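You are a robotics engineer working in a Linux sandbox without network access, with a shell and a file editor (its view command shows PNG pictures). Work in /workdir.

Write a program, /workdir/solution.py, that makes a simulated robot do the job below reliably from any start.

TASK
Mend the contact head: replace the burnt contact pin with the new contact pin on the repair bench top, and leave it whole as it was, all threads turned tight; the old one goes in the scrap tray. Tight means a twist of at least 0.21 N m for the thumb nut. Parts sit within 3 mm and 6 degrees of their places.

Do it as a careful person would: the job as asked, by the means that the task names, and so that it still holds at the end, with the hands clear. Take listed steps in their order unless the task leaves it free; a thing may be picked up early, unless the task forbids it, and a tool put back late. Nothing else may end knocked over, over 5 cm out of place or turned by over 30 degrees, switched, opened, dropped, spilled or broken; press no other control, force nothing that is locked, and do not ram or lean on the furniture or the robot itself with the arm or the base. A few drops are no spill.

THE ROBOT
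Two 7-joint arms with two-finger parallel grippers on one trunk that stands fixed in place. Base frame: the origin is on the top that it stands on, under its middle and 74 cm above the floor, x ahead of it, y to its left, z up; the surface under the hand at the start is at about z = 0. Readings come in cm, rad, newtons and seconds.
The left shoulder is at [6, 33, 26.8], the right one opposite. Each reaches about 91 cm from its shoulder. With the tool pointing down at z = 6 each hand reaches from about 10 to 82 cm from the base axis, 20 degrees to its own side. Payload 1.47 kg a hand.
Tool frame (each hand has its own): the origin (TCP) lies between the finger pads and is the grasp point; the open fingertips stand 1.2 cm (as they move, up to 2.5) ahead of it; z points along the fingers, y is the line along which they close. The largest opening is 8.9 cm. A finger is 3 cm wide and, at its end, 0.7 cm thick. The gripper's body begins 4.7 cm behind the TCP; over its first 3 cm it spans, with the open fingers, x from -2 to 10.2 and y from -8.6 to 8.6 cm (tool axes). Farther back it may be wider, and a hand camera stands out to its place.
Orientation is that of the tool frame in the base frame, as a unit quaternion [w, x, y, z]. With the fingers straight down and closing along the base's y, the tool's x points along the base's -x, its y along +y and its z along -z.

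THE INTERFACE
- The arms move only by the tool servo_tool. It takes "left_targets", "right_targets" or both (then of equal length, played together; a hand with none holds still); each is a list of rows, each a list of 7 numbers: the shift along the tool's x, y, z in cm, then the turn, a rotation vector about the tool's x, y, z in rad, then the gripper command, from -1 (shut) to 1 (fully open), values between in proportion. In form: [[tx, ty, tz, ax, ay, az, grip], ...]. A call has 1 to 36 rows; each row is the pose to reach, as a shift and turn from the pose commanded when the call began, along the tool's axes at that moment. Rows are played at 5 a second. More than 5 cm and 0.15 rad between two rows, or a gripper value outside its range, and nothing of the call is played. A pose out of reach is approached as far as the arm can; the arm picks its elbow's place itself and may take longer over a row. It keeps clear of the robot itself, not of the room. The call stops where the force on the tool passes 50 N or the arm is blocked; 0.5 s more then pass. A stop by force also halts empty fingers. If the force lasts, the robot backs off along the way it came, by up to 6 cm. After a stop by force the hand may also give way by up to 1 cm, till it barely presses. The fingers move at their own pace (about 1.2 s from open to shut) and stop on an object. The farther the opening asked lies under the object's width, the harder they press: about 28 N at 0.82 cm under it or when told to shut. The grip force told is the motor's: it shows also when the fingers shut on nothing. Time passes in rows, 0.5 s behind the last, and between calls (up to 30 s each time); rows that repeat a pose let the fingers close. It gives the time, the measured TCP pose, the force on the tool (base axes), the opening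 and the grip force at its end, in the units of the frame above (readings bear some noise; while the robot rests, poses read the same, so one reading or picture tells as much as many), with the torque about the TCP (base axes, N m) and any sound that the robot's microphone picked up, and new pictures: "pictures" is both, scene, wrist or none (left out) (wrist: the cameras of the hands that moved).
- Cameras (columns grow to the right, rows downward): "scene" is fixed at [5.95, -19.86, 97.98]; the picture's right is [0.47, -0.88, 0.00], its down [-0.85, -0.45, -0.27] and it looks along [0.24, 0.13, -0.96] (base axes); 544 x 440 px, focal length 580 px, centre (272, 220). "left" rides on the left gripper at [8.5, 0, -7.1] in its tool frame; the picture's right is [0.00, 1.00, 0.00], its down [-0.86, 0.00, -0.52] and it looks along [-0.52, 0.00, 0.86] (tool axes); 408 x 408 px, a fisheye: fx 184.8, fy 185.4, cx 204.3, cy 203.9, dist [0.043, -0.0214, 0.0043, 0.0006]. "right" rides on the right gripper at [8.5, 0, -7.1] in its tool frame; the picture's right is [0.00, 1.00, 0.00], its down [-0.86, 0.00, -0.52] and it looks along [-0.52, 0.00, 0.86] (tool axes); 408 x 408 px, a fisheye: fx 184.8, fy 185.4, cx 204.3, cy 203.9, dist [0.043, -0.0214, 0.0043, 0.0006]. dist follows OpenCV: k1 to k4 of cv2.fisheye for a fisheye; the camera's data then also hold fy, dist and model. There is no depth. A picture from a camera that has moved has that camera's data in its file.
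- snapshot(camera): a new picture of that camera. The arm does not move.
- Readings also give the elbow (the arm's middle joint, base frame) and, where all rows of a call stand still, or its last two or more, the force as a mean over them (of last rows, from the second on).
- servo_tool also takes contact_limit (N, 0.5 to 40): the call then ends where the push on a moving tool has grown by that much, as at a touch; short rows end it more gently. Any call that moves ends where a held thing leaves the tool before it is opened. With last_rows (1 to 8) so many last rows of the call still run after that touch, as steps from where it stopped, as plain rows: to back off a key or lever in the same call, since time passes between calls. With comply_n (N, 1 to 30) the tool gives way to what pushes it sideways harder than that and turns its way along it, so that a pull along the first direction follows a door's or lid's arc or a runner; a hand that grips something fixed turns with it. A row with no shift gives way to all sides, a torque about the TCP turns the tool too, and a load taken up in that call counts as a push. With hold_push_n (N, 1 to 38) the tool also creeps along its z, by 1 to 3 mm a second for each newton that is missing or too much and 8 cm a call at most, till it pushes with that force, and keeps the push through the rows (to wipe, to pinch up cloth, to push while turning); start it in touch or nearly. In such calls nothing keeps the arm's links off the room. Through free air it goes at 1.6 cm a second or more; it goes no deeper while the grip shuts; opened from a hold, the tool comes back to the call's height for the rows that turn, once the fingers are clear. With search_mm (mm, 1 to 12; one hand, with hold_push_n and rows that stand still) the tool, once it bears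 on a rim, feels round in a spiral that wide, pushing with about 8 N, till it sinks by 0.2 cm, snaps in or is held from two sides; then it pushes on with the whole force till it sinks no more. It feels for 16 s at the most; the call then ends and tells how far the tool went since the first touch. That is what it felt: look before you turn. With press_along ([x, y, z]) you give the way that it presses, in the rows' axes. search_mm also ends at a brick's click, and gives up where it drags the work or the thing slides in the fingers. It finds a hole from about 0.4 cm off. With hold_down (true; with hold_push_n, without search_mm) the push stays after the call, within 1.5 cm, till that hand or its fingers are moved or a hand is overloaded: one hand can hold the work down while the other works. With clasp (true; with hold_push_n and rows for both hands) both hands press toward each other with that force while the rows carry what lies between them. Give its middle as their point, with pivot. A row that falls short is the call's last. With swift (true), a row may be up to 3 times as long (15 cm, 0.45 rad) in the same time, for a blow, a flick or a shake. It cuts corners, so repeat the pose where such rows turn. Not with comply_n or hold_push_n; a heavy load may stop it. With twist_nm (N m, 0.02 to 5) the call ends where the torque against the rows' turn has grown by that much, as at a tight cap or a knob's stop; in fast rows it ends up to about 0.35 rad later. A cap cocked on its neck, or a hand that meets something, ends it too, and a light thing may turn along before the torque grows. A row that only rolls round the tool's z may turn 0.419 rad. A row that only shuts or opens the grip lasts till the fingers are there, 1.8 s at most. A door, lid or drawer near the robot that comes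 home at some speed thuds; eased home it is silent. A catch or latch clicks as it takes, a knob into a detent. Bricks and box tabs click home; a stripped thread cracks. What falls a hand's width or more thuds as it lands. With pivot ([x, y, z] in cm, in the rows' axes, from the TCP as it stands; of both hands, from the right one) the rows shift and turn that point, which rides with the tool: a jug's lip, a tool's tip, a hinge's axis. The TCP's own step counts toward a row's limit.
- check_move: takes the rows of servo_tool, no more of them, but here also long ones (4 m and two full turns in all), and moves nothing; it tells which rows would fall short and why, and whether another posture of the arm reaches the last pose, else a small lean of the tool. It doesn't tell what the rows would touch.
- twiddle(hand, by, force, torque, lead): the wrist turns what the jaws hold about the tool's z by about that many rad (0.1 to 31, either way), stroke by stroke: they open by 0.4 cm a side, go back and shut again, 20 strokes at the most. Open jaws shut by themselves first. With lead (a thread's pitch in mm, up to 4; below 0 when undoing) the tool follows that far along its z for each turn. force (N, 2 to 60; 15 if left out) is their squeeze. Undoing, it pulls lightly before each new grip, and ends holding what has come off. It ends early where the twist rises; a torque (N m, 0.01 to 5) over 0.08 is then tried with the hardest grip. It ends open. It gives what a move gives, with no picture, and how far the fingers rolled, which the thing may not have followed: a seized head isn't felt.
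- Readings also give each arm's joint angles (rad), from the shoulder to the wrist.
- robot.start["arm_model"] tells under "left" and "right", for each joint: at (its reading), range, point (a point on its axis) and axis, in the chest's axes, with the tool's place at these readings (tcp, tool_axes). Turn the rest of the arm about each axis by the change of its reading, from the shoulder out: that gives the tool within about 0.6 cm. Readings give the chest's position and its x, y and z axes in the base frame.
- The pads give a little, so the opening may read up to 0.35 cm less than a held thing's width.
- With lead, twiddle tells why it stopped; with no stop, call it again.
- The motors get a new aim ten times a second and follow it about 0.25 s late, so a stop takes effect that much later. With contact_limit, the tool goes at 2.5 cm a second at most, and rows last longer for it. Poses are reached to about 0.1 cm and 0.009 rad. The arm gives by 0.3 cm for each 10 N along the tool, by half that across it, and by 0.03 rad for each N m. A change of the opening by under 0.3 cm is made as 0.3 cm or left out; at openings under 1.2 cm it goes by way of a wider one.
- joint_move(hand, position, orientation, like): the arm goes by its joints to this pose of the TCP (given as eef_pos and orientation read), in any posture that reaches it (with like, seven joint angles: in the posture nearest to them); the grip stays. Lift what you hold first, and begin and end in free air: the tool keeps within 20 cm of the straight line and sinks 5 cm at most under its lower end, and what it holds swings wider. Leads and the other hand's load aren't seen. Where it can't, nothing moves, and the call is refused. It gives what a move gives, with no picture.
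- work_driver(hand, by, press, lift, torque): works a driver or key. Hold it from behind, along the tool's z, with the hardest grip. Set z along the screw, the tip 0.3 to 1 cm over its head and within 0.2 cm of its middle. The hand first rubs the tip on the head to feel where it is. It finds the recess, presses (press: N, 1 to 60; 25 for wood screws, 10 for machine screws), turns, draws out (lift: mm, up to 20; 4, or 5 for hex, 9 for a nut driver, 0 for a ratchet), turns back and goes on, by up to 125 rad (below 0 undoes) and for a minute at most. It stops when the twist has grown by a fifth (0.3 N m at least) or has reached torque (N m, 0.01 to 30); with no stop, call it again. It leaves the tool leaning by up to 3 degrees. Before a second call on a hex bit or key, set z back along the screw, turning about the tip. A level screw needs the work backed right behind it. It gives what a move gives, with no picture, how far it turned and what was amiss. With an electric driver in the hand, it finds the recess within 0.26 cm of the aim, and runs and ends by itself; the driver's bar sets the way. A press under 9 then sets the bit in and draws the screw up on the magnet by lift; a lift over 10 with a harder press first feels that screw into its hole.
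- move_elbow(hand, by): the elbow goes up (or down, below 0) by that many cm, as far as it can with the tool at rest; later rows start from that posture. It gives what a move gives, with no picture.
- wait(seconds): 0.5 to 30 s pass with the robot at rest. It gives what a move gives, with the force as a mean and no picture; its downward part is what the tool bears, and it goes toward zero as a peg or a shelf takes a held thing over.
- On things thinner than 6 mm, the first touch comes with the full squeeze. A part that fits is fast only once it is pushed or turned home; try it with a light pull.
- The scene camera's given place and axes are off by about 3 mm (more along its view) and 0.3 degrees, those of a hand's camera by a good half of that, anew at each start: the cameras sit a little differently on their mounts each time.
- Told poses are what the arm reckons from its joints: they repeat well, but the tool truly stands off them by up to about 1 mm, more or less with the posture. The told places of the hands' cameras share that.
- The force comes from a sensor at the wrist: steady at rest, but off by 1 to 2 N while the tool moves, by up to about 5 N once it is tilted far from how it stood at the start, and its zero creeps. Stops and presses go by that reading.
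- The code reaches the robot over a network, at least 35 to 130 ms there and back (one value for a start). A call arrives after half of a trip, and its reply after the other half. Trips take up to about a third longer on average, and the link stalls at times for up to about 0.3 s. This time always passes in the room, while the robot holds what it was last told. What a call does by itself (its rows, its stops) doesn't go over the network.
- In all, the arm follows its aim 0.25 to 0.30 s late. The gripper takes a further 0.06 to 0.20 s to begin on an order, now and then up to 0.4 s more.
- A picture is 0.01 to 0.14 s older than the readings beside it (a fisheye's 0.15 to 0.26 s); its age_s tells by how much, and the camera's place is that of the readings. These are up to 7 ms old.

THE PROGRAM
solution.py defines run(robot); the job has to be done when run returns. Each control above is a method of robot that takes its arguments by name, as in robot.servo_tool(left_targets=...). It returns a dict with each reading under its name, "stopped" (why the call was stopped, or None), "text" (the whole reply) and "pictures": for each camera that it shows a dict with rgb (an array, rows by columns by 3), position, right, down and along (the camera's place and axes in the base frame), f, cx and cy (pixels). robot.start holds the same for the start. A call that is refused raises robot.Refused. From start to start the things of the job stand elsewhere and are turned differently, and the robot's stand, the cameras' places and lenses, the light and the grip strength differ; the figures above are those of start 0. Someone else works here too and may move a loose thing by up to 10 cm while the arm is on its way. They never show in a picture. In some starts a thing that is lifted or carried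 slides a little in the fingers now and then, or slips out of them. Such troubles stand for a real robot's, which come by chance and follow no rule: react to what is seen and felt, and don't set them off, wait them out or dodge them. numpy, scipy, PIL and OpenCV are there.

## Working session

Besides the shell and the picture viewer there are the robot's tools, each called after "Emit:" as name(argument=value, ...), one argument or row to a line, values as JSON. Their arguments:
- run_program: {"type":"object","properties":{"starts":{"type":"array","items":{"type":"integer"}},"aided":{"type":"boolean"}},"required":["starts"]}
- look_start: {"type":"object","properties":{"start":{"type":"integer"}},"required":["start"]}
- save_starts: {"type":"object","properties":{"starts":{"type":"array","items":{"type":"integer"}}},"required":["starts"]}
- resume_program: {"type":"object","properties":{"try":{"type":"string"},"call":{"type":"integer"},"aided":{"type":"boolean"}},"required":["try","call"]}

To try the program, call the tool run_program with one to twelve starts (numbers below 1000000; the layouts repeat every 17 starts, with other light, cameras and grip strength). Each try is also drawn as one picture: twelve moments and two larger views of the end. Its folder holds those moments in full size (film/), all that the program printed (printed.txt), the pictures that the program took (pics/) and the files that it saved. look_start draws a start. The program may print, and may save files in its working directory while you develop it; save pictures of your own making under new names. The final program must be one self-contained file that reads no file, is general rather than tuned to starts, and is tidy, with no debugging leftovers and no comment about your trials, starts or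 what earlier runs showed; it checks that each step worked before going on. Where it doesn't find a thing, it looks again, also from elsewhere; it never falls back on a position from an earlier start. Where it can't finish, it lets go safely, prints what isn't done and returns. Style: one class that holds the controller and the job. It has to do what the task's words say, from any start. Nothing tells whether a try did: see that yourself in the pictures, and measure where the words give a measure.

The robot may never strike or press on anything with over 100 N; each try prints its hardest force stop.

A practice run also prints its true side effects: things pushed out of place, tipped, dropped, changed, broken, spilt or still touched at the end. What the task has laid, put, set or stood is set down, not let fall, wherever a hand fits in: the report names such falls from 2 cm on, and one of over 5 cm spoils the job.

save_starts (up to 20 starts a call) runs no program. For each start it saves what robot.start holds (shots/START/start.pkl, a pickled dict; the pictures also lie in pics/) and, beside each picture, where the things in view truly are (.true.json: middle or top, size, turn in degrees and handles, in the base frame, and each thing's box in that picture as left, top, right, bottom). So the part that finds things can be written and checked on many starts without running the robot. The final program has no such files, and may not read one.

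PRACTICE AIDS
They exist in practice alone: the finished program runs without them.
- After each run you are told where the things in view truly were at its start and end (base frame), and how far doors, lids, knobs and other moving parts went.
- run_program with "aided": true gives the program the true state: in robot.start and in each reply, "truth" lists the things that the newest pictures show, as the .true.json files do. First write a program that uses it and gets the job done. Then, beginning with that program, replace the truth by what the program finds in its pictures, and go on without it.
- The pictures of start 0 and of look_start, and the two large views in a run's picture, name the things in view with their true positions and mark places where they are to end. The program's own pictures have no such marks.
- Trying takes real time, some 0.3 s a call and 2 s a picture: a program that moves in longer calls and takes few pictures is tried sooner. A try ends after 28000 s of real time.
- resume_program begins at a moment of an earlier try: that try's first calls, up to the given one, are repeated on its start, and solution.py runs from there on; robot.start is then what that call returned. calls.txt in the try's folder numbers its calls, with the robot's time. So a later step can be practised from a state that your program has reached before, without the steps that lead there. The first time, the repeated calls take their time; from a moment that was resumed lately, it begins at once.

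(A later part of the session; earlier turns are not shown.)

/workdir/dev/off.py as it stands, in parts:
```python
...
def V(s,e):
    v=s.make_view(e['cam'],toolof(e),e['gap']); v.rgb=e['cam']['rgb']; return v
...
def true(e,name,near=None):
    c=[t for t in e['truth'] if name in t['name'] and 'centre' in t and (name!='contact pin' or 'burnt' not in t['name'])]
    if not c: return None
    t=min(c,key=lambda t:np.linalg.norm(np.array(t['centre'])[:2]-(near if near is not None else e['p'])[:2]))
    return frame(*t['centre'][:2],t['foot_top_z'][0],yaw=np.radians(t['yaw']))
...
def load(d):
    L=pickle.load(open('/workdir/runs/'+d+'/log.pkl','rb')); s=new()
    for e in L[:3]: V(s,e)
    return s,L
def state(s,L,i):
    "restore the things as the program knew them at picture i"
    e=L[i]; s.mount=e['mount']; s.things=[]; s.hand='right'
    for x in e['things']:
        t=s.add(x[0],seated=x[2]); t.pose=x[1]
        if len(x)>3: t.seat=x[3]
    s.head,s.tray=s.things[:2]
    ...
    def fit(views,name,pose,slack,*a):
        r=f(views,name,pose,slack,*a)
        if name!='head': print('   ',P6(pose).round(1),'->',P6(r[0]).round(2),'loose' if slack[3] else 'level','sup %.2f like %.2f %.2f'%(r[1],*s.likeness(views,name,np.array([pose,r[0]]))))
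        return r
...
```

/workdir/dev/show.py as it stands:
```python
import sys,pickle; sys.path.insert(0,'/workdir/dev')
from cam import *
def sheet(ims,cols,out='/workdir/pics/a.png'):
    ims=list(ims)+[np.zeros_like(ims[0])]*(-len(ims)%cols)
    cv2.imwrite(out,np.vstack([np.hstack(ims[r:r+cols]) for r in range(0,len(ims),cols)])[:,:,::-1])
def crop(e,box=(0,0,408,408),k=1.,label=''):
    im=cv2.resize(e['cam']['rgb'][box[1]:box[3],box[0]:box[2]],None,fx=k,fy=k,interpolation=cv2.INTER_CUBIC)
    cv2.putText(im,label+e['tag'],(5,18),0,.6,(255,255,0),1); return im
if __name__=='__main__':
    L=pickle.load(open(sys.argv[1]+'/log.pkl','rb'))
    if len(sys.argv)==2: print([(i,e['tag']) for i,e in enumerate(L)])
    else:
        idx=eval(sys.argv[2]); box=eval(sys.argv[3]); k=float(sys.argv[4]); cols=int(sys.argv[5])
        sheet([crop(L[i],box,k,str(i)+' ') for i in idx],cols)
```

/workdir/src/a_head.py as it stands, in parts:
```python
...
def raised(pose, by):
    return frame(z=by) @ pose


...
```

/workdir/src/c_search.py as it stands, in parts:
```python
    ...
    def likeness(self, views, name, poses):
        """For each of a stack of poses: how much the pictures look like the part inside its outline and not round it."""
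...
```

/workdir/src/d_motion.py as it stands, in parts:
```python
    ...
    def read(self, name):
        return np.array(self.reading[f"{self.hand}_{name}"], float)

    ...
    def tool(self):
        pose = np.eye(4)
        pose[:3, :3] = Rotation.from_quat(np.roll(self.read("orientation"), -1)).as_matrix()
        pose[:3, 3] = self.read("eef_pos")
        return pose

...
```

```bash
cd /workdir && cat src/f_handle.py; cat dev/tail.py; cat build.sh
```

```text
    # ------------------------------------------------------------------ taking hold of parts

    def grasp(self, part, heading, lean=0.0, aside=0.0, along=0.0):
        """One way to take a part where it lies: the tool's pose, the part's pose in the tool, and what it costs.

        The part is gripped aside of the pads' middle and, if it is a bar, along from its own.
        """
        kind, axis = PARTS[part.name], part.pose[:3, 2]
        tilt = np.arctan2(-axis[:2] @ direction(heading), axis[2])
        aligned = frame(*placed(part.pose, kind.level * UP), yaw=heading) @ frame(ry=-tilt) @ frame(z=-kind.level)

        def reach_below(depth, angle):
            return depth * abs(np.cos(angle)) + kind.width / 2 * abs(np.sin(angle)) * is_round(part.name)

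        def corner_below(angle):
            return (PAD + np.sign(angle) * aside) * abs(np.sin(angle))

        if is_round(part.name):
            inset = (reach_below(kind.depth, tilt) - 0.15 - corner_below(lean)) / np.cos(lean)
        else:
            inset = kind.depth - 0.15 + 0.5 * abs(tilt - lean) + kind.width / 2 * abs(part.pose[2, 1])
        point = placed(aligned, (along, 0, kind.level))
        tool = hand_pose(point[:2], point[2], heading, lean) @ frame(-aside, 0, inset - FINGERTIP)
        reversed_bar = not is_round(part.name) and np.cos(heading - yaw_of(part.pose)) < 0
        grip = np.linalg.inv(tool) @ aligned @ frame(yaw=np.pi * reversed_bar)
        square = axis[2] > 0.998 and not lean and not aside and abs(along) < 3
        cost = 4 * max(0, 0.55 - min(inset, PAD - abs(aside))) + 0.25 * abs(along) + 0.5 * abs(lean)
        if not is_round(part.name) and part.grip is not None:
            cost += 3 * (grip[0, 0] * part.grip[0, 0] < 0)
        if part.name != "burnt pin":
            release = release_lean(grip)
            left = wrap(tilt - lean + release)
            drop = inset * np.cos(release) + corner_below(release) - reach_below(kind.level, left)
            cost += 4 * abs(left) + 2 * max(0, drop)
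        return SimpleNamespace(tool=tool, grip=grip, cost=cost + 1.5 * (not square), square=square,
                               style=(lean, aside, along), usable=inset > 0.2)

    @staticmethod
    def headings(part):
        """The headings with which the jaws fit a part where it is."""
        if not is_round(part.name) or part.seated:
            return yaw_of(part.pose) + np.array([0, np.pi])
        if abs(part.pose[2, 2]) < 0.9:
            return np.arctan2(part.pose[1, 2], part.pose[0, 2]) + np.array([0, np.pi])
        return np.arange(16) * np.pi / 8

    def choose_grasp(self, part, headings):
        if part.seated:
            styles = [(0.0, 0.0, 0.0)]
        elif is_round(part.name):
            styles = product((0.0, -0.49, 0.49, 1.08), (0.0, -0.5, 0.5, -0.75, 0.75, -1.0, 1.0, -1.25, 1.25), (0.0,))
        else:
            styles = product((0.0, -0.49, 0.49), (0.0,), (0.0, -2.0, 2.0, -4.0, 4.0, -6.0, 6.0, -8.0, 8.0))
        options = [self.grasp(part, heading, *style) for style in styles for heading in headings]
        return self.choose([option for option in options if option.usable], f"the {part.name}", (part,))

    def reach_round(self, part, headings=None):
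        """Put the open jaws round a part, after a look from above it and another from close by."""
        headings = headings or self.headings
        self.straighten()
        self.gap = PARTS[part.name].width + 1.5

        def plan():
            grasp = self.choose_grasp(part, headings(part))
            close = placed(part.pose, OUTLINES[part.name])[:, 2].max() + 1.2
            heights = [max(CARRY_Z, close)] + [close] * int(close < CARRY_Z - 2 and not part.seated)
            return grasp, [raised(grasp.tool, z - self.lowest(grasp.tool)) for z in heights]

        grasp = self.approach(part, plan)
        heading = min(headings(part), key=lambda angle: abs(wrap(angle - yaw_of(grasp.tool))))
        grasp = self.grasp(part, heading, *grasp.style)
        self.travel(raised(grasp.tool, max(0.6, min(self.aim[2, 3] - grasp.tool[2, 3], 20) - 0.3)))
        if not (self.move(raised(grasp.tool, 0.6), step=0.5, contact_limit=4) and self.move(grasp.tool, step=0.2, contact_limit=4)):
            if self.tool[2, 3] > grasp.tool[2, 3] + 0.3:
                self.mishaps.append(grasp.tool)
                part.lost = not part.seated
                raise InterruptedError(f"the fingers met something over the {part.name}")
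            self.lift(0.1)
        return grasp

    def clasp(self, part, grasp):
        """Shut the jaws on a part and note how it lies in them."""
        self.set_gap(max(0.0, PARTS[part.name].width - 1.0))
        if not self.grips(part):
            self.mishaps.append(grasp.tool)
            part.lost = not part.seated
            raise InterruptedError(f"the jaws missed the {part.name}")
        shift = placed(np.linalg.inv(self.tool), grasp.tool[:3, 3]) * (1, 0, 1)
        part.grip, part.square = frame(*shift) @ grasp.grip, grasp.square
        if part.name == "new pin" and part.square:
            self.see_load(self.look(), part, (0.15, 0.05, 0, 0, 0, 0))

    def draw_off(self, part):
        """Lift a gripped part clear of where it is, by feel while it might catch on the head."""
        start, seated = self.aim, part.seated
        self.held, part.seated = part, False
        near_head = self.distance("head", self.head.pose, placed(part.pose, OUTLINES[part.name])).min() < 2.0
        if not self.lift(max(1.5, (TOP_Z + 0.6 - self.lowest(start)) * near_head), step=0.3, contact_limit=6):
            self.move(start, step=0.3, contact_limit=6)
            self.let_go()
            self.mishaps.append(start)
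            part.seated, part.lost = seated, not seated
            raise InterruptedError(f"the {part.name} is caught")

    def take(self, part):
        if self.held:
            return
        if part.seated and part.name == "nut":
            self.unscrew(part)
        else:
            self.clasp(part, self.reach_round(part))
        self.draw_off(part)

    def take_squarely(self, part):
        """Take a part so that it can be fitted; one that lies badly is first set down better."""
        for _ in range(6):
            self.take(part)
            if part.square:
                return
            self.park(part)
        raise RuntimeError(f"the {part.name} cannot be set upright")

    # ------------------------------------------------------------------ putting parts down

    def let_go(self):
        part, self.held = self.held, None
        part.pose = self.tool @ part.grip
        self.set_gap(PARTS[part.name].width + 1.3)

    def set_down(self, part, z):
        """Lower the held part straight down till it rests on a surface at about z, and let go."""
        if self.lowest(self.aim) > z + 1.8:
            self.travel(raised(self.aim, z + 1.6 - self.lowest(self.aim)))
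        self.lift(z - 0.8 - self.lowest(self.aim), step=0.15, contact_limit=2.5)
        if self.lowest(self.tool) > z + 1.0:
            self.mishaps.append(self.tool)
            raise InterruptedError(f"something lies under the {part.name}")
        self.let_go()
        part.pose = frame(*part.pose[:2, 3], z, yaw=yaw_of(part.pose))

    def parking_place(self, part):
        """The tool pose that sets the held part down on free bench, as upright as the hand can lean."""
        spots = self.grid(self.aim[:2, 3], 42.0)[::5, ::5].reshape(-1, 2)
        spots = spots[self.spare_reach(spots) > 4]
        margin = 4.5 if part.square else 7.0
        narrows = np.maximum(0, 12 - self.on_map(self.bench_map.tall, np.linspace(self.aim[:2, 3], spots, 12))).mean(0)
        costs = (0.12 + 0.05 * narrows) * np.linalg.norm(spots - self.aim[:2, 3], axis=1)
        costs += 0.25 * np.maximum(0, 10 - self.spare_reach(spots))
        costs_with_room = costs + 2 * np.maximum(0, margin + 2 - self.rooms(np.insert(spots, 2, 0.5, 1)))
        lean = release_lean(part.grip)
        z = -self.lowest(hand_pose((0, 0), 0, 0, lean))
        options = []
        for index in np.argsort(costs_with_room)[:240:2]:
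            azimuth = self.polar(frame(*spots[index]))[1]
            tools = [hand_pose(spots[index], z, azimuth + wrist, lean) for wrist in np.linspace(-2.1, 2.1, 9)]
            outlines = np.vstack([placed(tool @ part.grip, OUTLINES[part.name]) for tool in tools])
            rooms = self.rooms(outlines * (1, 1, 0) + 0.5 * UP).reshape(len(tools), -1).min(1)
            options += [SimpleNamespace(tool=tool, cost=costs[index] + 2 * max(0, margin - room))
                        for tool, room in zip(tools, rooms) if room > 1.0]
        return self.choose(options, f"a free place for the {part.name}").tool

    def park(self, part):
        self.travel(raised(self.parking_place(part), 1.6))
        self.set_down(part, 0.0)
        self.lift(placed(part.pose, OUTLINES[part.name])[:, 2].max() + 4.0 - self.lowest(self.aim))
        if part.square:
            self.confirm(part)
        else:
            self.seek(part)

    def scrap(self, part):
        """Set the held pin down in the middle of the tray."""
        def plan():
            z = TRAY_FLOOR - self.lowest(hand_pose((0, 0), 0, 0))
            options = [SimpleNamespace(tool=hand_pose(self.tray.pose[:2, 3], z, heading), cost=0.0)
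                       for heading in np.arange(16) * np.pi / 8]
            tool = self.choose(options, "the tray").tool
            return tool, [raised(tool, CARRY_Z), raised(tool, 5.0)]

        tool = self.approach(self.tray, plan)
        self.travel(hand_pose(self.tray.pose[:2, 3], tool[2, 3] + 1.6, yaw_of(tool)))
        self.set_down(part, TRAY_FLOOR)
        self.rise_clear()
        view = self.look()
        self.sight(self.tray, [view])
        if self.likeness([view], part.name, part.pose[None])[0] < 0.35:
            self.seek(part)
        if not self.in_tray(part):
            raise InterruptedError(f"the {part.name} is not in the tray")

    def in_tray(self, part):
        middle = placed(np.linalg.inv(self.tray.pose) @ part.pose, 3.0 * UP)
        return part is not self.held and np.all(np.abs(middle) < (6.0, 4.5, 4.0))

    # ------------------------------------------------------------------ fitting parts

    def see_load(self, view, part, slack):
        """Measure how a part lies in the fingers; with slack in height, it may have slid down in them."""
        expected = view.tool @ part.grip
        slides = (0.0, 0.35, 0.7) if slack[2] else (0.0,)
        fits = [self.fit([view], part.name, raised(expected, -slide), slack) for slide in slides]
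        pose, support = max(fits, key=lambda found: found[1] - 0.05 * abs(found[0][2, 3] - expected[2, 3]))
        if part.name == "nut" and slack[2] and abs(pose[2, 3] - expected[2, 3]) < 0.28:
            self.see_load(view, part, np.multiply(slack, (1, 1, 0, 1, 1, 1)))
        elif support > 0.4:
            part.grip = np.linalg.inv(view.tool) @ pose

    def line_up(self, part, z, aside):
        """Hold the part with its foot at z over its seat, going by pictures that show both; aside is in the hand's axes."""
        ends = [(0, 0, 0)] if is_round(part.name) else [(-STUD_X, 0, 0), (STUD_X, 0, 0)]
        for attempt in range(6):
            view = self.look()
            if part.name == "nut":
                self.see_load(view, part, (0.3, 0.05, 0.2, 0, 0.003, 0))
            elif "bar" in part.name:
                self.see_load(view, part, (0.3, 0.1, 0.2, 0.01, 0.03, 0.02))
            part.pose = view.tool @ part.grip
            if not self.sight(self.head, [view]):
                raise InterruptedError("the head is not where it was")
            seat, yaw = self.head.pose @ part.seat, yaw_of(part.pose)
            if not is_round(part.name):
                yaw += wrap(2 * (yaw_of(seat) - yaw)) / 2
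            goal = frame(*seat[:2, 3], z, yaw=yaw) @ frame(*aside)
            miss = placed(goal, ends) - placed(part.pose, ends)
            across = np.linalg.norm(miss[:, :2], axis=1).max()
            if across > 1.2:
                raise InterruptedError("the head is not where it was")
            if np.abs(miss[:, 2]).max() < 0.2 and across < 0.04 + 0.01 * attempt:
                return
            self.move(goal @ np.linalg.inv(part.grip), step=0.5, contact_limit=5)

    def insert(self, part, mouth, depth, margin, turns):
        """Lower the held part, in one of the turns(), from the height mouth into its seat at depth, or up to margin more."""
        def plan():
            xy = placed(self.head.pose, part.seat[:3, 3])[:2]
            options = [SimpleNamespace(tool=frame(*xy, depth, yaw=yaw) @ np.linalg.inv(part.grip),
                                       cost=0 if is_round(part.name) else 5 * index) for index, yaw in enumerate(turns())]
            tool = self.choose(options, f"the place of the {part.name}").tool
            return tool, [raised(tool, CARRY_Z - depth)]

        self.travel(raised(self.approach(self.head, plan), CARRY_Z - depth))
        for aside in ((0, 0), (0, 0), (0.12, 0), (-0.12, 0), (0, 0.08), (0, -0.08), (0.24, 0), (-0.24, 0), (0.36, 0), (-0.36, 0)):
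            self.line_up(part, mouth + 0.5, aside)
            for limit in (2.5, 4.0):
                self.lift(depth - 0.45 - (self.tool @ part.grip)[2, 3], step=0.15, contact_limit=limit)
                height = (self.tool @ part.grip)[2, 3]
                if height < depth + margin:
                    part.seated = True
                    self.let_go()
                    self.note(self.head, self.head.pose)
                    return
            self.lift(mouth + 0.7 - height, step=0.3)
        self.park(part)
        raise InterruptedError(f"the {part.name} does not go into its place")

    def refit(self, part):
        """Put a held pin or bar in its place on the head."""
        mouth, margin = (DISC_Z + 0.6, 1.3) if "pin" in part.name else (TOP_Z, 0.25)
        self.insert(part, mouth, part.seat[2, 3], margin, lambda: yaw_of(self.head.pose) + np.array([0, np.pi]))
        self.rise_clear()
        views = self.look_round(part.pose[:2, 3], 15.0, (-0.8, 0.8))
        if not (views and self.sight(self.head, views) and self.shows_seated(views, part)):
            part.seated = False
            self.seek(part)
            if not part.seated:
                raise InterruptedError(f"the {part.name} did not stay in its place")

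    def shows_seated(self, views, part):
        pose, support = self.fit(views, part.name, part.pose, (0.2, 0.2, 0.1, 0, 0, 0.02), (3, 2, 1.5))
        return support + self.likeness(views, part.name, pose[None])[0] > 0.8 and apart(pose, part.pose)[0] < 0.4



# ---- development logging
import pickle, traceback, re, time as _time
DROPS=__DROPS__
def _p6(T):
    import warnings; warnings.simplefilter('ignore')
    return '[%.2f %.2f %.2f|yaw %.1f tilt %.1f]'%(*T[:3,3],np.degrees(yaw_of(T)),np.degrees(np.arccos(np.clip(T[2,2],-1,1))))
class _Spy:
    def __init__(s,robot):
        s._r=robot; s.start=robot.start; s.Refused=robot.Refused; s.f=open('trace.txt','w'); s.log=[]; s.job=None; s.n=0; s.last=robot.start; s.tag=[]; s.seen={}
        s.rng=np.random.default_rng(int(np.asarray(robot.start['pictures']['scene']['rgb']).sum())+DROPS[2] if DROPS else 0)
        s.plan={int(k):s.rng.uniform(*DROPS[3]) for k in s.rng.choice(DROPS[0],DROPS[1],replace=False)} if DROPS else {}
        s.step=-1; s.checks=0; s.w('plan',s.plan)
    def w(s,*a): s.f.write('  '*len(s.tag)+' '.join(map(str,a))+'\n'); s.f.flush()
    def sabotage(s,kw):
        j=s.job
        if not(j.held and s.step in s.plan): return None
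        key=j.hand+'_targets'; rows=kw[key]; last=np.zeros(3)
        for i,r in enumerate(rows):
            s.plan[s.step]-=np.linalg.norm(np.array(r[:3])-last); last=np.array(r[:3])
            if s.plan[s.step]<0:
                del s.plan[s.step]; g=2*(PARTS[j.held.name].width+1.0)/FULL_GAP-1
                new=rows[:i]+[[*r[:6],g] for r in rows[i:i+4]]
                o=dict(s._r.servo_tool(**{key:new})); s.w('   INJECTED DROP',j.held.name); print('injected drop',j.held.name,'step',s.step,o[j.hand+'_eef_pos'])
                o['stopped']='the held thing left the tool'; return o
    def __getattr__(s,name):
        def call(**kw):
            o=s.sabotage(kw) if name=='servo_tool' else None
            if o is None: o=getattr(s._r,name)(**kw)
            s.n+=1; h=s.job.hand
            if name=='snapshot':
                t=o.get('truth',[]); t=t['things'] if isinstance(t,dict) else t; l=s.last; j=s.job
                s.log.append(dict(tag='/'.join(s.tag[-2:]),cam=o['pictures'][kw['camera']],truth=t,hand=h,p=l[h+'_eef_pos'],q=l[h+'_orientation'],gap=l[h+'_finger_gap'],mount=j.mount.copy(),call=s.n,held=j.held and j.held.name,grip=j.held and j.held.grip,things=[(x.name,x.pose,x.seated,x.seat) for x in j.things]))
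                s.w('#%d PIC %d'%(s.n,len(s.log)-1))
                for x in t:
                    if 'centre' in x:
                        k=(x['name'],); v=(x['centre'],x['yaw'] if 'bar' in x['name'] or 'body' in x['name'] or 'nut' in x['name'] else 0,x['tilt'])
                        old=s.seen.setdefault(k,[])
                        if not any(np.abs(np.array(v[0])-u[0]).max()<.15 and abs(v[1]-u[1])<1.5 and abs(v[2]-u[2])<1.5 for u in old[-4:]):
                            old.append(v); s.w('   TRUE',x['name'],*v,x['foot_top_z'])
            elif name=='check_move':
                s.checks+=1
                if 'every row' not in o['text']: s.w('#%d'%s.n,name,re.sub(r'row \d+(, \d+)* \(','(',o.get('text',''))[26:170])
            elif h+'_eef_pos' in o:
                s.last=o
                if name!='wait' or s.tag[-1:]!=['look']:
                    s.w('#%d %.0f'%(s.n,o['clock']),name[:5],len(kw.get(h+'_targets',[])),o[h+'_eef_pos'],'F',o[h+'_ft_force'],'Tz',o[h+'_wrist_torque'][2],'gap',o[h+'_finger_gap'],o[h+'_grasp_force'],'J5-7 %.1f %.1f %.2f'%tuple(o[h+'_joint angles'][4:]),re.sub(r'stopped in|; the commanded.*|the force on the tool ','',o['stopped'] or ''),*[(k,v) for k,v in o.items() if not k.startswith(('left','right','chest','truth','pict','text','clock','stopped'))])
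            return o
        return call
def _wrap(spy,name,show):
    f=getattr(ContactHeadRepair,name)
    def g(self,*a,**k):
        if name=='carry': spy.step+=1
        if show: spy.w('>',name,*[x.name for x in a if isinstance(x,SimpleNamespace) and hasattr(x,'name')])
        spy.tag.append(name)
        try: r=f(self,*a,**k)
        except (InterruptedError,RuntimeError) as e:
            if not hasattr(e,'told'): e.told=1; spy.w('!!',e)
            raise
        finally: spy.tag.pop()
        if name=='fit' and not {'locate','see_load'}&set(spy.tag): spy.w('  fit',a[1],_p6(r[0]),'%.2f'%r[1],*(['mount',self.mount[:3].round(3),np.degrees(self.mount[3:]).round(2)] if len(a)>5 else []))
        if name=='locate': spy.w('  located',None if r is None else _p6(r))
        if name=='choose_grasp': spy.w('  grasp',np.round(r.style,2),'heading %.0f cost %.1f'%(np.degrees(yaw_of(r.tool)),r.cost),r.square,'awk %.1f'%self.awkwardness(r.tool,(a[0],)))
        if name=='see_load': spy.w('  grip',_p6(a[1].grip@frame(rx=np.pi)))
        if name in('pin_colours','comes_off'): spy.w('  =',name,np.round(np.asarray(r,float),3))
        if name=='shows_seated': spy.w('  seated',a[1].name,r,'like %.2f'%self.likeness(a[0],a[1].name,a[1].pose[None])[0])
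        if name=='stroke': spy.w('  turns %.2f'%a[0].turns)
        return r
    setattr(ContactHeadRepair,name,g)
def run(robot):
    spy=_Spy(robot); job=spy.job=ContactHeadRepair(spy); t0=_time.time()
    for n in 'look fit shows_seated locate choose_grasp see_load pin_colours stroke comes_off'.split(): _wrap(spy,n,False)
    for n in 'survey carry seek reach_round draw_off park scrap line_up insert unscrew screw_on refit inspect withdraw'.split(): _wrap(spy,n,True)
    try: job.run()
    except Exception: print(traceback.format_exc()[-900:])
    finally:
        pickle.dump(spy.log,open('log.pkl','wb')); print('calls',spy.n,'checks',spy.checks,'pics',len(spy.log),'clock',spy.last['clock'],'real',round(_time.time()-t0))
        if job.bench_map is not None: pickle.dump(vars(job.bench_map),open('map.pkl','wb'))
#!/bin/sh
# ./build.sh final | ./build.sh ["(steps, count, salt, (min_cm, max_cm))"]
cd /workdir
if [ "$1" = final ]; then cat src/*.py > solution.py; else cat src/*.py dev/tail.py | sed "s/__DROPS__/${1:-None}/" > solution.py; fi
python3 -m py_compile solution.py && wc -l solution.py
```

```bash
cd /workdir && cat dev/off.py dev/tr.sh dev/ed.py dev/f5.py; ls runs | tail -30
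```

```text
"offline helpers"
import sys,pickle,glob,json,time; sys.path.insert(0,'/workdir/dev')
from show import sheet
src=''.join(open(f).read() for f in sorted(glob.glob('/workdir/src/*.py'))); exec(compile(src,'sol','exec'))
np.set_printoptions(precision=3,suppress=True,linewidth=200)
def new():
    s=ContactHeadRepair.__new__(ContactHeadRepair); s.mount=np.zeros(6); s.tints={}; s.things=[]; s.tray=s.head=s.bench_map=s.held=None; s.hand='right'; s.mishaps=[]; return s
def toolof(e):
    T=np.eye(4); q=e['q']; T[:3,:3]=Rotation.from_quat([*q[1:],q[0]]).as_matrix(); T[:3,3]=e['p']; return T
def V(s,e):
    v=s.make_view(e['cam'],toolof(e),e['gap']); v.rgb=e['cam']['rgb']; return v
def P6(T): return np.r_[T[:3,3],np.degrees(Rotation.from_matrix(T[:3,:3]).as_euler('xyz'))]
def true(e,name,near=None):
    c=[t for t in e['truth'] if name in t['name'] and 'centre' in t and (name!='contact pin' or 'burnt' not in t['name'])]
    if not c: return None
    t=min(c,key=lambda t:np.linalg.norm(np.array(t['centre'])[:2]-(near if near is not None else e['p'])[:2]))
    return frame(*t['centre'][:2],t['foot_top_z'][0],yaw=np.radians(t['yaw']))
def draw(s,v,items,box=None,k=3,label='',size=200):
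    if box is None:
        c=s.project(v,placed(items[0][1],[0,0,1])); x0,y0=np.clip((c-size/2).astype(int),0,np.array(v.mask.shape[::-1])-size); box=(x0,y0,x0+size,y0+size)
    im=v.rgb.copy(); im[v.mask==0,2]=np.minimum(255,im[v.mask==0,2].astype(int)+50)
    im=cv2.resize(im[box[1]:box[3],box[0]:box[2]],None,fx=k,fy=k,interpolation=cv2.INTER_CUBIC)
    for name,T in items:
        m=s.match_edges(v,SHAPES[name],T,1.5); uv=s.project(v,placed(T,m.points)); e=((uv-m.pixels)*m.normals).sum(1)
        for p,w,r in zip(uv,m.weight,e): cv2.circle(im,tuple((((p-box[:2]+.5)*k-.5)*4).round().astype(int)),4,(0,255,255) if w>.25 and abs(r)<.8 else (255,0,0),-1,cv2.LINE_AA,2)
    cv2.putText(im,label,(5,18),0,.6,(255,255,0),1); return im

def load(d):
    L=pickle.load(open('/workdir/runs/'+d+'/log.pkl','rb')); s=new()
    for e in L[:3]: V(s,e)
    return s,L
def state(s,L,i):
    "restore the things as the program knew them at picture i"
    e=L[i]; s.mount=e['mount']; s.things=[]; s.hand='right'
    for x in e['things']:
        t=s.add(x[0],seated=x[2]); t.pose=x[1]
        if len(x)>3: t.seat=x[3]
    s.head,s.tray=s.things[:2]
def remap(s,L):
    state(s,L,7); s.map_bench([V(s,e) for e in L[:7]])
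def chatty(s):
    f=s.fit
    def fit(views,name,pose,slack,*a):
        r=f(views,name,pose,slack,*a)
        if name!='head': print('   ',P6(pose).round(1),'->',P6(r[0]).round(2),'loose' if slack[3] else 'level','sup %.2f like %.2f %.2f'%(r[1],*s.likeness(views,name,np.array([pose,r[0]]))))
        return r
    s.fit=fit
#!/bin/bash
# tr.sh RUN from-pattern [lines]
awk -v pat="$2" '$0~pat{p=1} p' /workdir/runs/$1/trace.txt | sed -E 's/\(1 is at the shoulder\)//; s/short by[^;]*;//; s/ Tz [-0-9.]*//; s/row [0-9]+ \((left|right) hand\): changed by as much as was asked/TOUCH/; s/^ +/ /' | awk '/check_move/{n++; last=$0; next} {if(n){print "   [" n " checks] " substr(last,1,110); n=0} print}' | grep -v "${4:-zzzz}" | cut -c1-170 | head -${3:-60}
import glob
def rep(a,b):
    hits=[(f,open(f).read()) for f in glob.glob('/workdir/src/*.py')]
    hits=[(f,s) for f,s in hits if a in s]
    assert len(hits)==1 and hits[0][1].count(a)==1,([(f,s.count(a)) for f,s in hits],a)
    open(hits[0][0],'w').write(hits[0][1].replace(a,b))
exec(open('/workdir/dev/off.py').read())
s,L=load('022_start33'); chatty(s)
remap(s,L)
ims=[]
for a,b,rad in ((37,41,18),(41,45,40),(49,53,40)):
    state(s,L,a+1)
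    part=[t for t in s.things if t.name=='clamp bar'][0]
    views=[V(s,e) for e in L[a:b]]
    t=time.time(); P=s.locate(views,part,np.array(L[a]['p'][:2]),rad); print(time.time()-t,None if P is None else P6(P))
    if a==37: ims+=[draw(s,v,[('clamp bar',P if P is not None else true(L[37],'clamp'))],k=2.4) for v in views]
sheet(ims,2)
019_start8
019_start9
021_start21
021_start28
022_start17
022_start18
022_start19
022_start22
022_start24
022_start25
022_start28
022_start29
022_start30
022_start31
022_start32
022_start33
023_start24
024_start24
025_start17
025_start18
025_start19
025_start20
025_start23
025_start24
025_start25
025_start26
025_start27
025_start28
025_start29
025_start33
```

```bash
cd /workdir && cat > dev/p1.py <<'E'
exec(open('/workdir/dev/off.py').read())
for run in ['025_start17','025_start18','025_start19','025_start20','025_start23','025_start27','025_start33']:
    s,L=load(run)
    for i,e in enumerate(L):
        if e['held'] and 'pin' in e['held']:
            state(s,L,i); v=V(s,e); exp=v.tool@e['grip']
            t=true(e,'burnt') if 'burnt' in e['held'] else None
            r=[]
            for sl in np.arange(0,2.8,0.35):
                p,sup=s.fit([v],e['held'],raised(exp,-sl),(0,0,0.2,0,0,0))
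                r.append('%.2f:%.2f/%.2f'%(exp[2,3]-p[2,3],sup,s.likeness([v],e['held'],p[None])[0]))
            print(run[4:],i,e['tag'][:9],e['held'][:3],'z %.1f'%exp[2,3],None if t is None else round(exp[2,3]-t[2,3],2),' '.join(r))
E
python3 dev/p1.py
```

```text
start17 16 scrap/loo bur z 11.4 -0.07 -0.08:0.82/0.72 -0.08:0.79/0.72 -0.07:0.79/0.72 0.92:0.06/0.50 1.70:0.18/0.47 1.80:0.16/0.47 1.90:0.15/0.48 2.67:0.09/0.35
start17 17 scrap/loo bur z 5.5 -0.01 -0.08:0.75/0.49 -0.07:0.75/0.49 -0.06:0.79/0.49 1.14:0.18/0.40 1.21:0.13/0.40 1.75:0.17/0.33 2.12:0.08/0.30 2.54:0.14/0.26
start17 22 insert/lo new z 10.9 None 0.04:0.84/0.68 0.05:0.80/0.68 0.49:0.46/0.74 0.71:0.28/0.75 1.42:0.33/0.62 1.65:0.20/0.58 2.33:0.23/0.48 2.39:0.26/0.48
start17 23 line_up/l new z 11.0 None 0.05:0.72/0.70 0.06:0.76/0.70 0.45:0.37/0.74 0.77:0.37/0.75 1.38:0.21/0.63 1.94:0.24/0.54 1.99:0.22/0.53 2.59:0.30/0.46
start17 24 line_up/l new z 6.1 None 0.02:0.76/0.64 0.03:0.72/0.65 0.76:0.42/0.64 0.82:0.36/0.64 1.64:0.32/0.62 1.66:0.34/0.62 2.09:0.36/0.60 2.11:0.33/0.59
start17 25 line_up/l new z 6.1 None 0.02:0.68/0.64 0.02:0.68/0.64 0.69:0.24/0.65 1.13:0.35/0.64 1.61:0.34/0.62 1.62:0.33/0.62 1.80:0.24/0.61 2.08:0.27/0.60
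start17 26 line_up/l new z 6.1 None 0.02:0.72/0.65 0.04:0.72/0.65 0.42:0.44/0.65 0.95:0.33/0.62 1.64:0.17/0.62 1.70:0.19/0.62 2.00:0.22/0.59 2.56:0.30/0.57
start18 16 scrap/loo bur z 11.4 -0.07 -0.03:0.70/0.72 -0.02:0.70/0.72 -0.02:0.70/0.72 1.04:0.11/0.49 1.73:0.17/0.46 1.76:0.16/0.45 1.82:0.16/0.46 2.51:0.12/0.38
start18 17 scrap/loo bur z 5.4 -0.02 -0.02:0.76/0.49 -0.02:0.72/0.49 -0.01:0.69/0.49 1.05:0.09/0.41 1.66:0.13/0.36 1.73:0.15/0.35 1.79:0.14/0.34 2.49:0.12/0.28
start18 22 insert/lo new z 11.0 None -0.13:0.60/0.59 0.58:0.34/0.61 0.60:0.34/0.61 1.33:0.23/0.64 1.67:0.39/0.66 1.75:0.41/0.67 1.79:0.37/0.67 2.25:0.30/0.67
start18 23 line_up/l new z 11.0 None -0.14:0.52/0.58 0.37:0.23/0.61 0.61:0.31/0.60 1.40:0.42/0.66 1.43:0.44/0.67 1.86:0.38/0.70 1.90:0.43/0.70 2.08:0.24/0.69
start18 24 line_up/l new z 6.1 None -0.27:0.42/0.62 0.56:0.41/0.64 0.57:0.38/0.64 1.18:0.47/0.55 1.40:0.42/0.53 1.64:0.36/0.50 1.81:0.34/0.49 2.36:0.27/0.44
start19 16 scrap/loo bur z 11.4 -0.01 -0.15:0.81/0.73 -0.14:0.78/0.73 0.09:0.29/0.71 1.02:0.09/0.49 1.63:0.16/0.49 1.68:0.21/0.49 1.76:0.13/0.48 2.46:0.11/0.40
start19 17 scrap/loo bur z 5.4 0.0 -0.17:0.78/0.50 -0.16:0.78/0.50 -0.15:0.78/0.50 1.01:0.06/0.42 1.61:0.14/0.36 1.67:0.16/0.36 1.77:0.09/0.36 2.52:0.19/0.31
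start19 22 insert/lo new z 11.1 None -0.03:0.68/0.59 -0.02:0.68/0.59 0.77:0.32/0.62 0.81:0.29/0.61 1.46:0.24/0.65 1.89:0.41/0.70 1.96:0.38/0.70 2.00:0.36/0.70
start19 23 line_up/l new z 11.0 None -0.05:0.69/0.60 -0.04:0.69/0.60 0.81:0.19/0.61 0.86:0.21/0.61 1.77:0.37/0.68 1.80:0.42/0.69 1.83:0.39/0.69 2.11:0.23/0.73
start19 24 line_up/l new z 6.1 None -0.01:0.58/0.66 -0.01:0.58/0.66 0.80:0.42/0.71 0.83:0.39/0.70 1.18:0.39/0.64 1.42:0.30/0.60 1.86:0.35/0.51 2.12:0.18/0.48
start19 25 line_up/l new z 6.1 None -0.02:0.62/0.66 0.00:0.62/0.66 0.75:0.48/0.72 0.77:0.45/0.72 1.31:0.48/0.62 1.36:0.41/0.61 1.82:0.41/0.52 2.34:0.12/0.47
start19 26 line_up/l new z 6.1 None -0.02:0.65/0.66 -0.01:0.65/0.66 0.76:0.45/0.72 0.85:0.41/0.70 1.24:0.39/0.64 1.38:0.41/0.61 1.93:0.35/0.50 2.33:0.18/0.47
start20 16 scrap/loo bur z 11.4 -0.0 -0.08:0.79/0.73 -0.07:0.79/0.73 -0.07:0.79/0.73 1.04:0.16/0.52 1.67:0.09/0.48 1.76:0.11/0.48 1.82:0.11/0.47 2.52:0.05/0.40
start20 17 scrap/loo bur z 5.4 -0.07 -0.08:0.71/0.58 -0.08:0.75/0.58 -0.07:0.75/0.58 1.05:0.16/0.41 1.67:0.07/0.37 1.79:0.09/0.35 2.20:0.04/0.29 2.52:0.06/0.29
start20 22 insert/lo new z 11.0 None -0.05:0.84/0.71 -0.04:0.84/0.71 0.30:0.28/0.72 1.19:0.28/0.65 1.50:0.28/0.59 1.78:0.33/0.55 1.82:0.31/0.54 2.31:0.29/0.48
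start20 23 line_up/l new z 11.0 None -0.04:0.96/0.71 -0.03:0.88/0.71 0.38:0.52/0.74 0.99:0.24/0.70 1.53:0.31/0.58 1.59:0.25/0.57 1.91:0.32/0.52 2.16:0.24/0.49
start20 24 line_up/l new z 6.1 None -0.00:0.83/0.64 0.01:0.83/0.64 0.35:0.54/0.64 1.23:0.29/0.61 1.57:0.32/0.60 1.59:0.29/0.59 1.95:0.34/0.58 2.03:0.32/0.57
start23 16 scrap/loo bur z 11.4 0.01 -0.15:0.85/0.70 -0.14:0.89/0.70 0.43:0.26/0.60 1.05:0.11/0.50 1.57:0.12/0.49 1.62:0.15/0.48 1.69:0.14/0.47 2.51:0.17/0.39
start23 17 scrap/loo bur z 5.5 -0.03 -0.18:0.58/0.44 -0.17:0.54/0.43 0.66:0.03/0.48 1.45:0.07/0.34 1.56:0.12/0.32 1.61:0.10/0.32 1.72:0.05/0.31 2.45:0.10/0.27
start23 22 insert/lo new z 11.0 None -0.07:0.67/0.61 0.32:0.24/0.63 0.78:0.27/0.62 0.79:0.27/0.61 1.45:0.29/0.67 1.68:0.34/0.70 1.76:0.27/0.71 2.45:0.29/0.70
start23 23 line_up/l new z 11.0 None -0.07:0.71/0.62 -0.06:0.62/0.62 0.70:0.23/0.62 0.77:0.23/0.62 1.38:0.19/0.67 1.69:0.29/0.70 1.81:0.32/0.71 2.32:0.23/0.71
start23 24 line_up/l new z 6.1 None -0.02:0.60/0.64 0.01:0.60/0.65 0.71:0.38/0.73 0.92:0.38/0.70 1.41:0.45/0.63 1.52:0.28/0.61 1.95:0.31/0.52 2.40:0.15/0.47
start27 16 scrap/loo bur z 11.4 0.05 -0.09:0.72/0.72 -0.08:0.72/0.72 -0.08:0.72/0.71 1.02:0.11/0.49 1.64:0.12/0.48 1.68:0.15/0.48 1.76:0.17/0.47 2.55:0.10/0.37
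start27 17 scrap/loo bur z 5.4 -0.01 -0.04:0.69/0.50 -0.03:0.69/0.50 -0.03:0.69/0.50 1.01:0.19/0.46 1.72:0.09/0.34 1.77:0.11/0.33 1.89:0.06/0.32 2.48:0.07/0.28
start27 22 insert/lo new z 11.0 None 0.01:0.77/0.61 0.01:0.77/0.61 0.18:0.35/0.62 0.88:0.25/0.73 1.43:0.16/0.62 1.79:0.21/0.56 1.97:0.20/0.53 2.38:0.19/0.48
start27 23 line_up/l new z 11.0 None 0.04:0.85/0.61 0.04:0.85/0.61 0.05:0.88/0.61 0.85:0.31/0.73 1.35:0.12/0.65 1.86:0.20/0.56 1.98:0.20/0.53 2.39:0.17/0.48
start27 24 line_up/l new z 6.1 None 0.01:0.72/0.59 0.02:0.72/0.59 0.76:0.39/0.64 1.12:0.41/0.62 1.54:0.43/0.61 1.71:0.30/0.60 1.76:0.35/0.60 2.50:0.27/0.58
start27 25 line_up/l new z 6.3 None 0.02:0.77/0.62 0.03:0.77/0.62 0.78:0.38/0.63 1.28:0.21/0.60 1.33:0.27/0.60 1.71:0.46/0.61 1.76:0.38/0.61 2.21:0.22/0.59
start27 26 line_up/l new z 6.1 None 0.04:0.69/0.61 0.05:0.69/0.61 0.68:0.36/0.64 0.93:0.22/0.63 1.45:0.31/0.62 1.69:0.32/0.62 1.79:0.34/0.61 2.44:0.29/0.57
start27 27 line_up/l new z 6.1 None 0.03:0.69/0.62 0.04:0.69/0.62 0.77:0.39/0.64 0.91:0.31/0.64 1.53:0.33/0.62 1.64:0.38/0.62 1.97:0.30/0.61 2.25:0.23/0.60
start27 28 line_up/l new z 6.1 None 0.05:0.84/0.61 0.06:0.84/0.61 0.72:0.25/0.66 1.07:0.29/0.63 1.58:0.25/0.62 1.75:0.30/0.62 1.80:0.29/0.62 2.51:0.27/0.58
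start27 29 line_up/l new z 6.3 None -0.01:0.75/0.60 0.00:0.71/0.60 0.72:0.29/0.64 0.93:0.24/0.62 1.59:0.23/0.60 1.83:0.37/0.60 1.89:0.33/0.59 2.48:0.20/0.57
start27 30 line_up/l new z 6.2 None 0.05:0.69/0.62 0.06:0.69/0.62 0.73:0.40/0.64 0.99:0.38/0.62 1.48:0.28/0.62 1.63:0.31/0.62 1.97:0.25/0.61 2.21:0.17/0.60
start27 31 line_up/l new z 6.3 None 0.02:0.84/0.61 0.03:0.84/0.61 0.76:0.41/0.64 0.98:0.27/0.62 1.64:0.22/0.62 1.71:0.29/0.62 1.73:0.29/0.62 2.32:0.19/0.58
start27 32 line_up/l new z 6.2 None 0.04:0.76/0.63 0.05:0.76/0.63 0.69:0.26/0.66 0.88:0.21/0.65 1.76:0.29/0.61 1.78:0.30/0.61 2.08:0.24/0.60 2.32:0.25/0.58
start27 33 line_up/l new z 6.2 None 0.04:0.84/0.65 0.04:0.80/0.66 0.68:0.43/0.66 0.77:0.27/0.65 1.62:0.20/0.59 1.75:0.35/0.60 1.79:0.32/0.60 2.39:0.33/0.57
start27 34 line_up/l new z 6.1 None 0.06:0.64/0.59 0.06:0.64/0.59 0.62:0.31/0.63 0.91:0.22/0.63 1.72:0.31/0.58 1.79:0.30/0.58 1.90:0.23/0.58 2.22:0.23/0.57
start27 35 line_up/l new z 6.1 None 0.05:0.73/0.61 0.06:0.73/0.61 0.79:0.30/0.63 0.96:0.22/0.63 1.63:0.21/0.61 1.66:0.31/0.61 1.85:0.32/0.60 2.38:0.19/0.57
start33 16 scrap/loo bur z 11.4 1.87 0.31:0.33/0.50 0.34:0.33/0.50 0.93:0.35/0.57 0.95:0.32/0.57 1.76:0.55/0.61 1.77:0.55/0.61 1.78:0.52/0.61 1.79:0.50/0.61
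start33 17 scrap/loo bur z 5.4 1.88 -0.09:0.22/0.32 0.36:0.17/0.26 0.75:0.06/0.28 1.15:0.08/0.35 1.74:0.57/0.44 1.75:0.59/0.44 1.76:0.57/0.44 1.77:0.57/0.44
start33 18 scrap/loo bur z 11.4 1.87 0.26:0.23/0.41 0.28:0.23/0.41 0.67:0.26/0.45 0.69:0.26/0.45 1.73:0.36/0.66 1.75:0.36/0.66 1.77:0.36/0.66 1.80:0.34/0.66
start33 19 scrap/loo bur z 5.4 1.83 -0.05:0.33/0.25 0.66:0.38/0.34 0.67:0.35/0.34 1.20:0.14/0.47 1.73:0.34/0.49 1.75:0.27/0.49 1.77:0.32/0.48 1.79:0.25/0.48
start33 20 scrap/loo bur z 11.4 1.79 0.01:0.21/0.35 0.12:0.14/0.36 0.95:0.17/0.44 1.35:0.36/0.50 1.91:0.87/0.61 1.92:0.89/0.61 1.93:0.87/0.61 1.95:0.87/0.61
start33 21 scrap/loo bur z 5.4 1.87 -0.05:0.29/0.31 -0.04:0.29/0.31 0.80:0.12/0.24 1.02:0.11/0.28 1.93:0.62/0.43 1.95:0.62/0.43 1.96:0.60/0.43 1.98:0.60/0.43
start33 22 scrap/loo bur z 11.4 1.81 0.09:0.41/0.33 0.40:0.27/0.38 0.70:0.28/0.42 1.26:0.15/0.46 1.93:0.72/0.61 1.94:0.70/0.61 1.96:0.72/0.60 1.98:0.70/0.61
start33 23 scrap/loo bur z 5.4 2.03 0.17:0.22/0.27 0.23:0.25/0.27 0.57:0.20/0.28 1.05:0.16/0.30 1.51:0.04/0.41 2.17:0.35/0.52 2.18:0.37/0.52 2.21:0.37/0.52
start33 24 scrap/loo bur z 11.4 2.01 0.09:0.11/0.29 0.35:0.10/0.31 0.80:0.14/0.39 1.09:0.22/0.44 2.02:0.30/0.54 2.03:0.28/0.54 2.05:0.35/0.54 2.07:0.33/0.53
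start33 25 scrap/loo bur z 5.4 2.03 0.08:0.07/0.23 0.51:0.19/0.24 0.80:0.21/0.27 1.19:0.30/0.36 1.24:0.32/0.37 2.00:0.45/0.50 2.03:0.43/0.50 2.04:0.40/0.50
```

```bash
cd /workdir && dev/tr.sh 025_start27 "> carry new pin" 110 "TRUE.*\(bar\|nut\|body\)" | cut -c1-150 | sed -n 8,110p
```

```text
 #208 357 servo 8 [38.35, -14.93, 9.75] F [-0.4, 0.0, 0.2] gap 2.79 0.1 J5-7 -0.0 0.7 -1.81 
 #210 PIC 20
 fit new pin [38.15 -14.96 -0.01|yaw 0.4 tilt 0.0] 0.87
 #211 359 servo 1 [38.12, -14.96, 9.43] F [-0.6, 0.4, 0.4] gap 2.79 0.1 J5-7 -0.1 0.7 -1.80 
 #212 361 servo 7 [38.12, -15.02, 6.34] F [-0.6, 0.2, -0.1] gap 2.79 0.0 J5-7 -0.0 0.6 -1.84 
 #213 362 servo 3 [38.14, -14.92, 5.75] F [-0.6, 0.3, 0.1] gap 2.79 0.0 J5-7 0.0 0.5 -1.84 
 #214 364 servo 3 [38.14, -14.93, 5.75] F [-0.8, 0.5, 0.1] gap 1.2 24.9 J5-7 0.0 0.5 -1.84 
 #216 PIC 21
 grip [-0.08 -0.03 5.76|yaw -0.0 tilt 0.0]
 > draw_off new pin
 #217 367 servo 5 [38.16, -14.96, 7.29] F [0.2, 0.3, 0.0] gap 1.17 24.8 J5-7 -0.0 0.6 -1.82 
 > refit new pin
 > insert new pin
 #220 370 servo 7 [27.82, -19.76, 16.7] F [-0.6, 0.6, -0.6] gap 1.17 24.5 J5-7 -0.2 1.0 -1.66 
 #221 370 servo 1 [27.78, -19.72, 16.75] F [-0.6, 0.6, -0.3] gap 1.17 24.7 J5-7 -0.2 1.0 -1.66 
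 #223 PIC 22
 TRUE contact pin [27.8, -19.7, 14.1] 0 0 [11.0, 17.2]
 fit head [25.85 -17.75 -0.01|yaw 134.8 tilt 0.0] 0.93
 #224 372 servo 1 [27.79, -19.72, 16.72] F [-0.6, 0.2, -0.5] gap 1.17 24.8 J5-7 -0.2 1.0 -1.67 
 > line_up new pin
 #226 PIC 23
 fit head [25.83 -17.76 -0.02|yaw 134.9 tilt 0.0] 0.93
 #227 376 servo 10 [27.77, -19.65, 11.84] F [-0.3, 0.5, -0.5] gap 1.17 24.6 J5-7 -0.2 0.8 -1.67 
 #229 PIC 24
 TRUE contact pin [27.8, -19.7, 9.2] 0 0 [6.1, 12.3]
 fit head [25.84 -17.78 -0.01|yaw 134.9 tilt 0.0] 0.97
 #230 380 servo 23 [27.83, -19.67, 10.64] F [0.1, -0.2, 0.4] gap 1.17 24.8 J5-7 -0.2 0.8 -1.67  TOUCH
 #231 382 servo 15 [27.85, -19.68, 10.56] F [0.0, 0.1, -0.1] gap 1.17 24.6 J5-7 -0.2 0.8 -1.67  TOUCH
 #232 383 servo 5 [27.74, -19.67, 12.11] F [0.0, 0.2, -0.4] gap 1.17 24.4 J5-7 -0.2 0.9 -1.67 
 > line_up new pin
 #234 PIC 25
 TRUE contact pin [24.0, -15.8, 6.3] 0 0 [3.2, 9.4]
 TRUE contact pin [25.9, -17.8, 6.3] 0 0 [3.2, 9.4]
 TRUE contact pin [27.8, -19.7, 9.5] 0 0 [6.4, 12.6]
 fit head [25.85 -17.75 -0.02|yaw 134.9 tilt 0.0] 0.96
 #235 386 servo 1 [27.74, -19.68, 11.88] F [-0.5, 0.3, -0.2] gap 1.17 25.3 J5-7 -0.2 0.9 -1.67 
 #237 PIC 26
 fit head [25.85 -17.75 -0.01|yaw 134.9 tilt 0.0] 0.96
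 #238 388 servo 1 [27.74, -19.69, 11.89] F [-0.6, 0.0, -0.2] gap 1.17 25.0 J5-7 -0.2 0.9 -1.67 
 #240 PIC 27
 fit head [25.85 -17.75 -0.00|yaw 134.9 tilt 0.0] 0.97
 #241 390 servo 1 [27.75, -19.61, 11.86] F [-0.4, 0.2, -0.1] gap 1.17 24.7 J5-7 -0.2 0.8 -1.67 
 #243 PIC 28
 fit head [25.85 -17.74 -0.02|yaw 134.9 tilt 0.0] 0.97
 #244 394 servo 23 [27.8, -19.62, 10.68] F [-0.1, -0.3, 0.0] gap 1.17 24.4 J5-7 -0.2 0.8 -1.67  TOUCH
 #245 395 servo 15 [27.86, -19.65, 10.58] F [-0.2, -0.4, -0.8] gap 1.17 25.3 J5-7 -0.2 0.8 -1.67  TOUCH
 #246 397 servo 5 [27.79, -19.62, 12.09] F [-0.4, 0.1, -0.1] gap 1.17 24.9 J5-7 -0.2 0.9 -1.67 
 > line_up new pin
 #248 PIC 29
 fit head [25.86 -17.77 -0.03|yaw 134.9 tilt 0.0] 0.96
 #249 399 servo 1 [27.7, -19.61, 11.91] F [-0.5, 0.2, -0.6] gap 1.17 25.4 J5-7 -0.2 0.9 -1.66 
 #251 PIC 30
 fit head [25.86 -17.76 -0.02|yaw 134.9 tilt 0.0] 0.96
 #252 403 servo 23 [27.69, -19.56, 10.75] F [-0.1, 0.1, 0.6] gap 1.17 25.1 J5-7 -0.2 0.8 -1.66  TOUCH
 #253 404 servo 15 [27.69, -19.56, 10.75] F [-0.3, 0.0, 0.5] gap 1.17 24.4 J5-7 -0.2 0.8 -1.66  TOUCH
 #254 405 servo 5 [27.65, -19.61, 12.07] F [-0.6, 0.3, -0.7] gap 1.17 24.9 J5-7 -0.2 0.9 -1.66 
 > line_up new pin
 #256 PIC 31
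 fit head [25.88 -17.77 -0.02|yaw 134.9 tilt 0.0] 0.95
 #257 408 servo 1 [27.84, -19.78, 11.91] F [-0.6, 0.3, -0.5] gap 1.17 24.7 J5-7 -0.2 0.9 -1.67 
 #259 PIC 32
 fit head [25.86 -17.74 -0.02|yaw 134.9 tilt 0.0] 0.96
 #260 410 servo 1 [27.83, -19.78, 11.91] F [-0.4, 0.3, -0.6] gap 1.17 24.8 J5-7 -0.2 0.9 -1.67 
 #262 PIC 33
 fit head [25.87 -17.74 -0.02|yaw 134.9 tilt 0.0] 0.96
 #263 412 servo 1 [27.99, -19.69, 11.86] F [-0.3, 0.3, -0.7] gap 1.17 24.5 J5-7 -0.2 0.8 -1.67 
 #265 PIC 34
 TRUE contact pin [28.0, -19.7, 9.2] 0 0 [6.1, 12.3]
 fit head [25.83 -17.76 -0.03|yaw 134.9 tilt 0.0] 0.96
 #266 414 servo 1 [27.88, -19.77, 11.8] F [-0.2, -0.1, -0.5] gap 1.17 25.0 J5-7 -0.2 0.8 -1.67 
 #268 PIC 35
 fit head [25.85 -17.75 -0.03|yaw 134.9 tilt 0.0] 0.96
 #269 420 servo 23 [27.91, -19.71, 8.96] F [-0.6, 0.1, 0.5] gap 1.17 25.3 J5-7 -0.2 0.7 -1.67  TOUCH
 #270 422 servo 3 [27.91, -19.7, 8.96] F [-0.6, 0.0, 0.1] gap 2.49 0.1 J5-7 -0.2 0.7 -1.67 
 #271 423 servo 2 [27.86, -19.78, 13.41] F [-0.2, -0.1, -0.2] gap 2.49 0.0 J5-7 -0.2 0.9 -1.67 
 #274 426 servo 9 [27.83, -19.73, 14.98] F [-0.4, 0.1, 0.2] gap 2.49 0.1 J5-7 -0.0 1.0 -0.79 
 #275 426 servo 1 [27.83, -19.73, 14.99] F [-0.2, 0.1, 0.0] gap 2.49 0.1 J5-7 -0.0 1.0 -0.79 
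 #277 PIC 36
 TRUE contact pin [28.0, -19.7, 6.3] 0 0 [3.2, 9.4]
 #280 432 servo 14 [27.81, -19.76, 14.99] F [-0.1, 0.3, 0.0] gap 2.49 0.2 J5-7 0.3 1.0 0.58 
 #281 432 servo 1 [27.81, -19.78, 14.97] F [-0.5, -0.1, 0.3] gap 2.49 0.1 J5-7 0.3 1.0 0.59 
 #283 PIC 37
 TRUE contact pin [24.0, -15.8, 6.3] 0 0 [3.2, 9.4]
 TRUE contact pin [25.9, -17.8, 6.3] 0 0 [3.2, 9.4]
 fit head [25.87 -17.75 -0.00|yaw 134.9 tilt 0.0] 0.99
 fit new pin [27.86 -19.72 3.29|yaw 135.0 tilt 0.0] 0.80
 seated new pin True like 0.68
> carry guide bar
 > reach_round guide bar
 grasp [0. 0. 0.] heading 121 cost 0.8 True awk 0.6
 #286 439 servo 20 [43.86, -10.23, 13.46] F [0.4, -0.1, 0.4] gap 4.89 0.0 J5-7 -0.0 0.8 -1.57 
 #287 440 servo 1 [43.83, -10.32, 13.47] F [-0.2, 0.0, 0.1] gap 4.89 0.0 J5-7 -0.0 0.8 -1.57 
 #289 PIC 38
 fit guide bar [43.87 -10.22 -0.01|yaw 120.9 tilt 0.0] 0.98
 fit guide bar [43.87 -10.22 -0.01|yaw 120.9 tilt 0.0] 0.98
 fit guide bar [46.74 -15.03 0.01|yaw 120.9 tilt 0.0] 0.51
 fit guide bar [40.96 -5.37 0.01|yaw 120.9 tilt 0.0] 0.44
 #290 446 servo 18 [43.87, -10.25, 4.66] F [-0.1, 0.4, 0.0] gap 4.89 0.1 J5-7 -0.0 0.6 -1.55 
 #292 PIC 39
 fit guide bar [43.86 -10.27 -0.02|yaw 120.9 tilt 0.0] 0.97
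 fit guide bar [43.86 -10.28 -0.02|yaw 120.9 tilt 0.0] 0.97
 fit guide bar [46.72 -15.07 0.00|yaw 120.8 tilt 0.0] 0.52
 fit guide bar [40.98 -5.45 -0.00|yaw 120.9 tilt 0.0] 0.49
```

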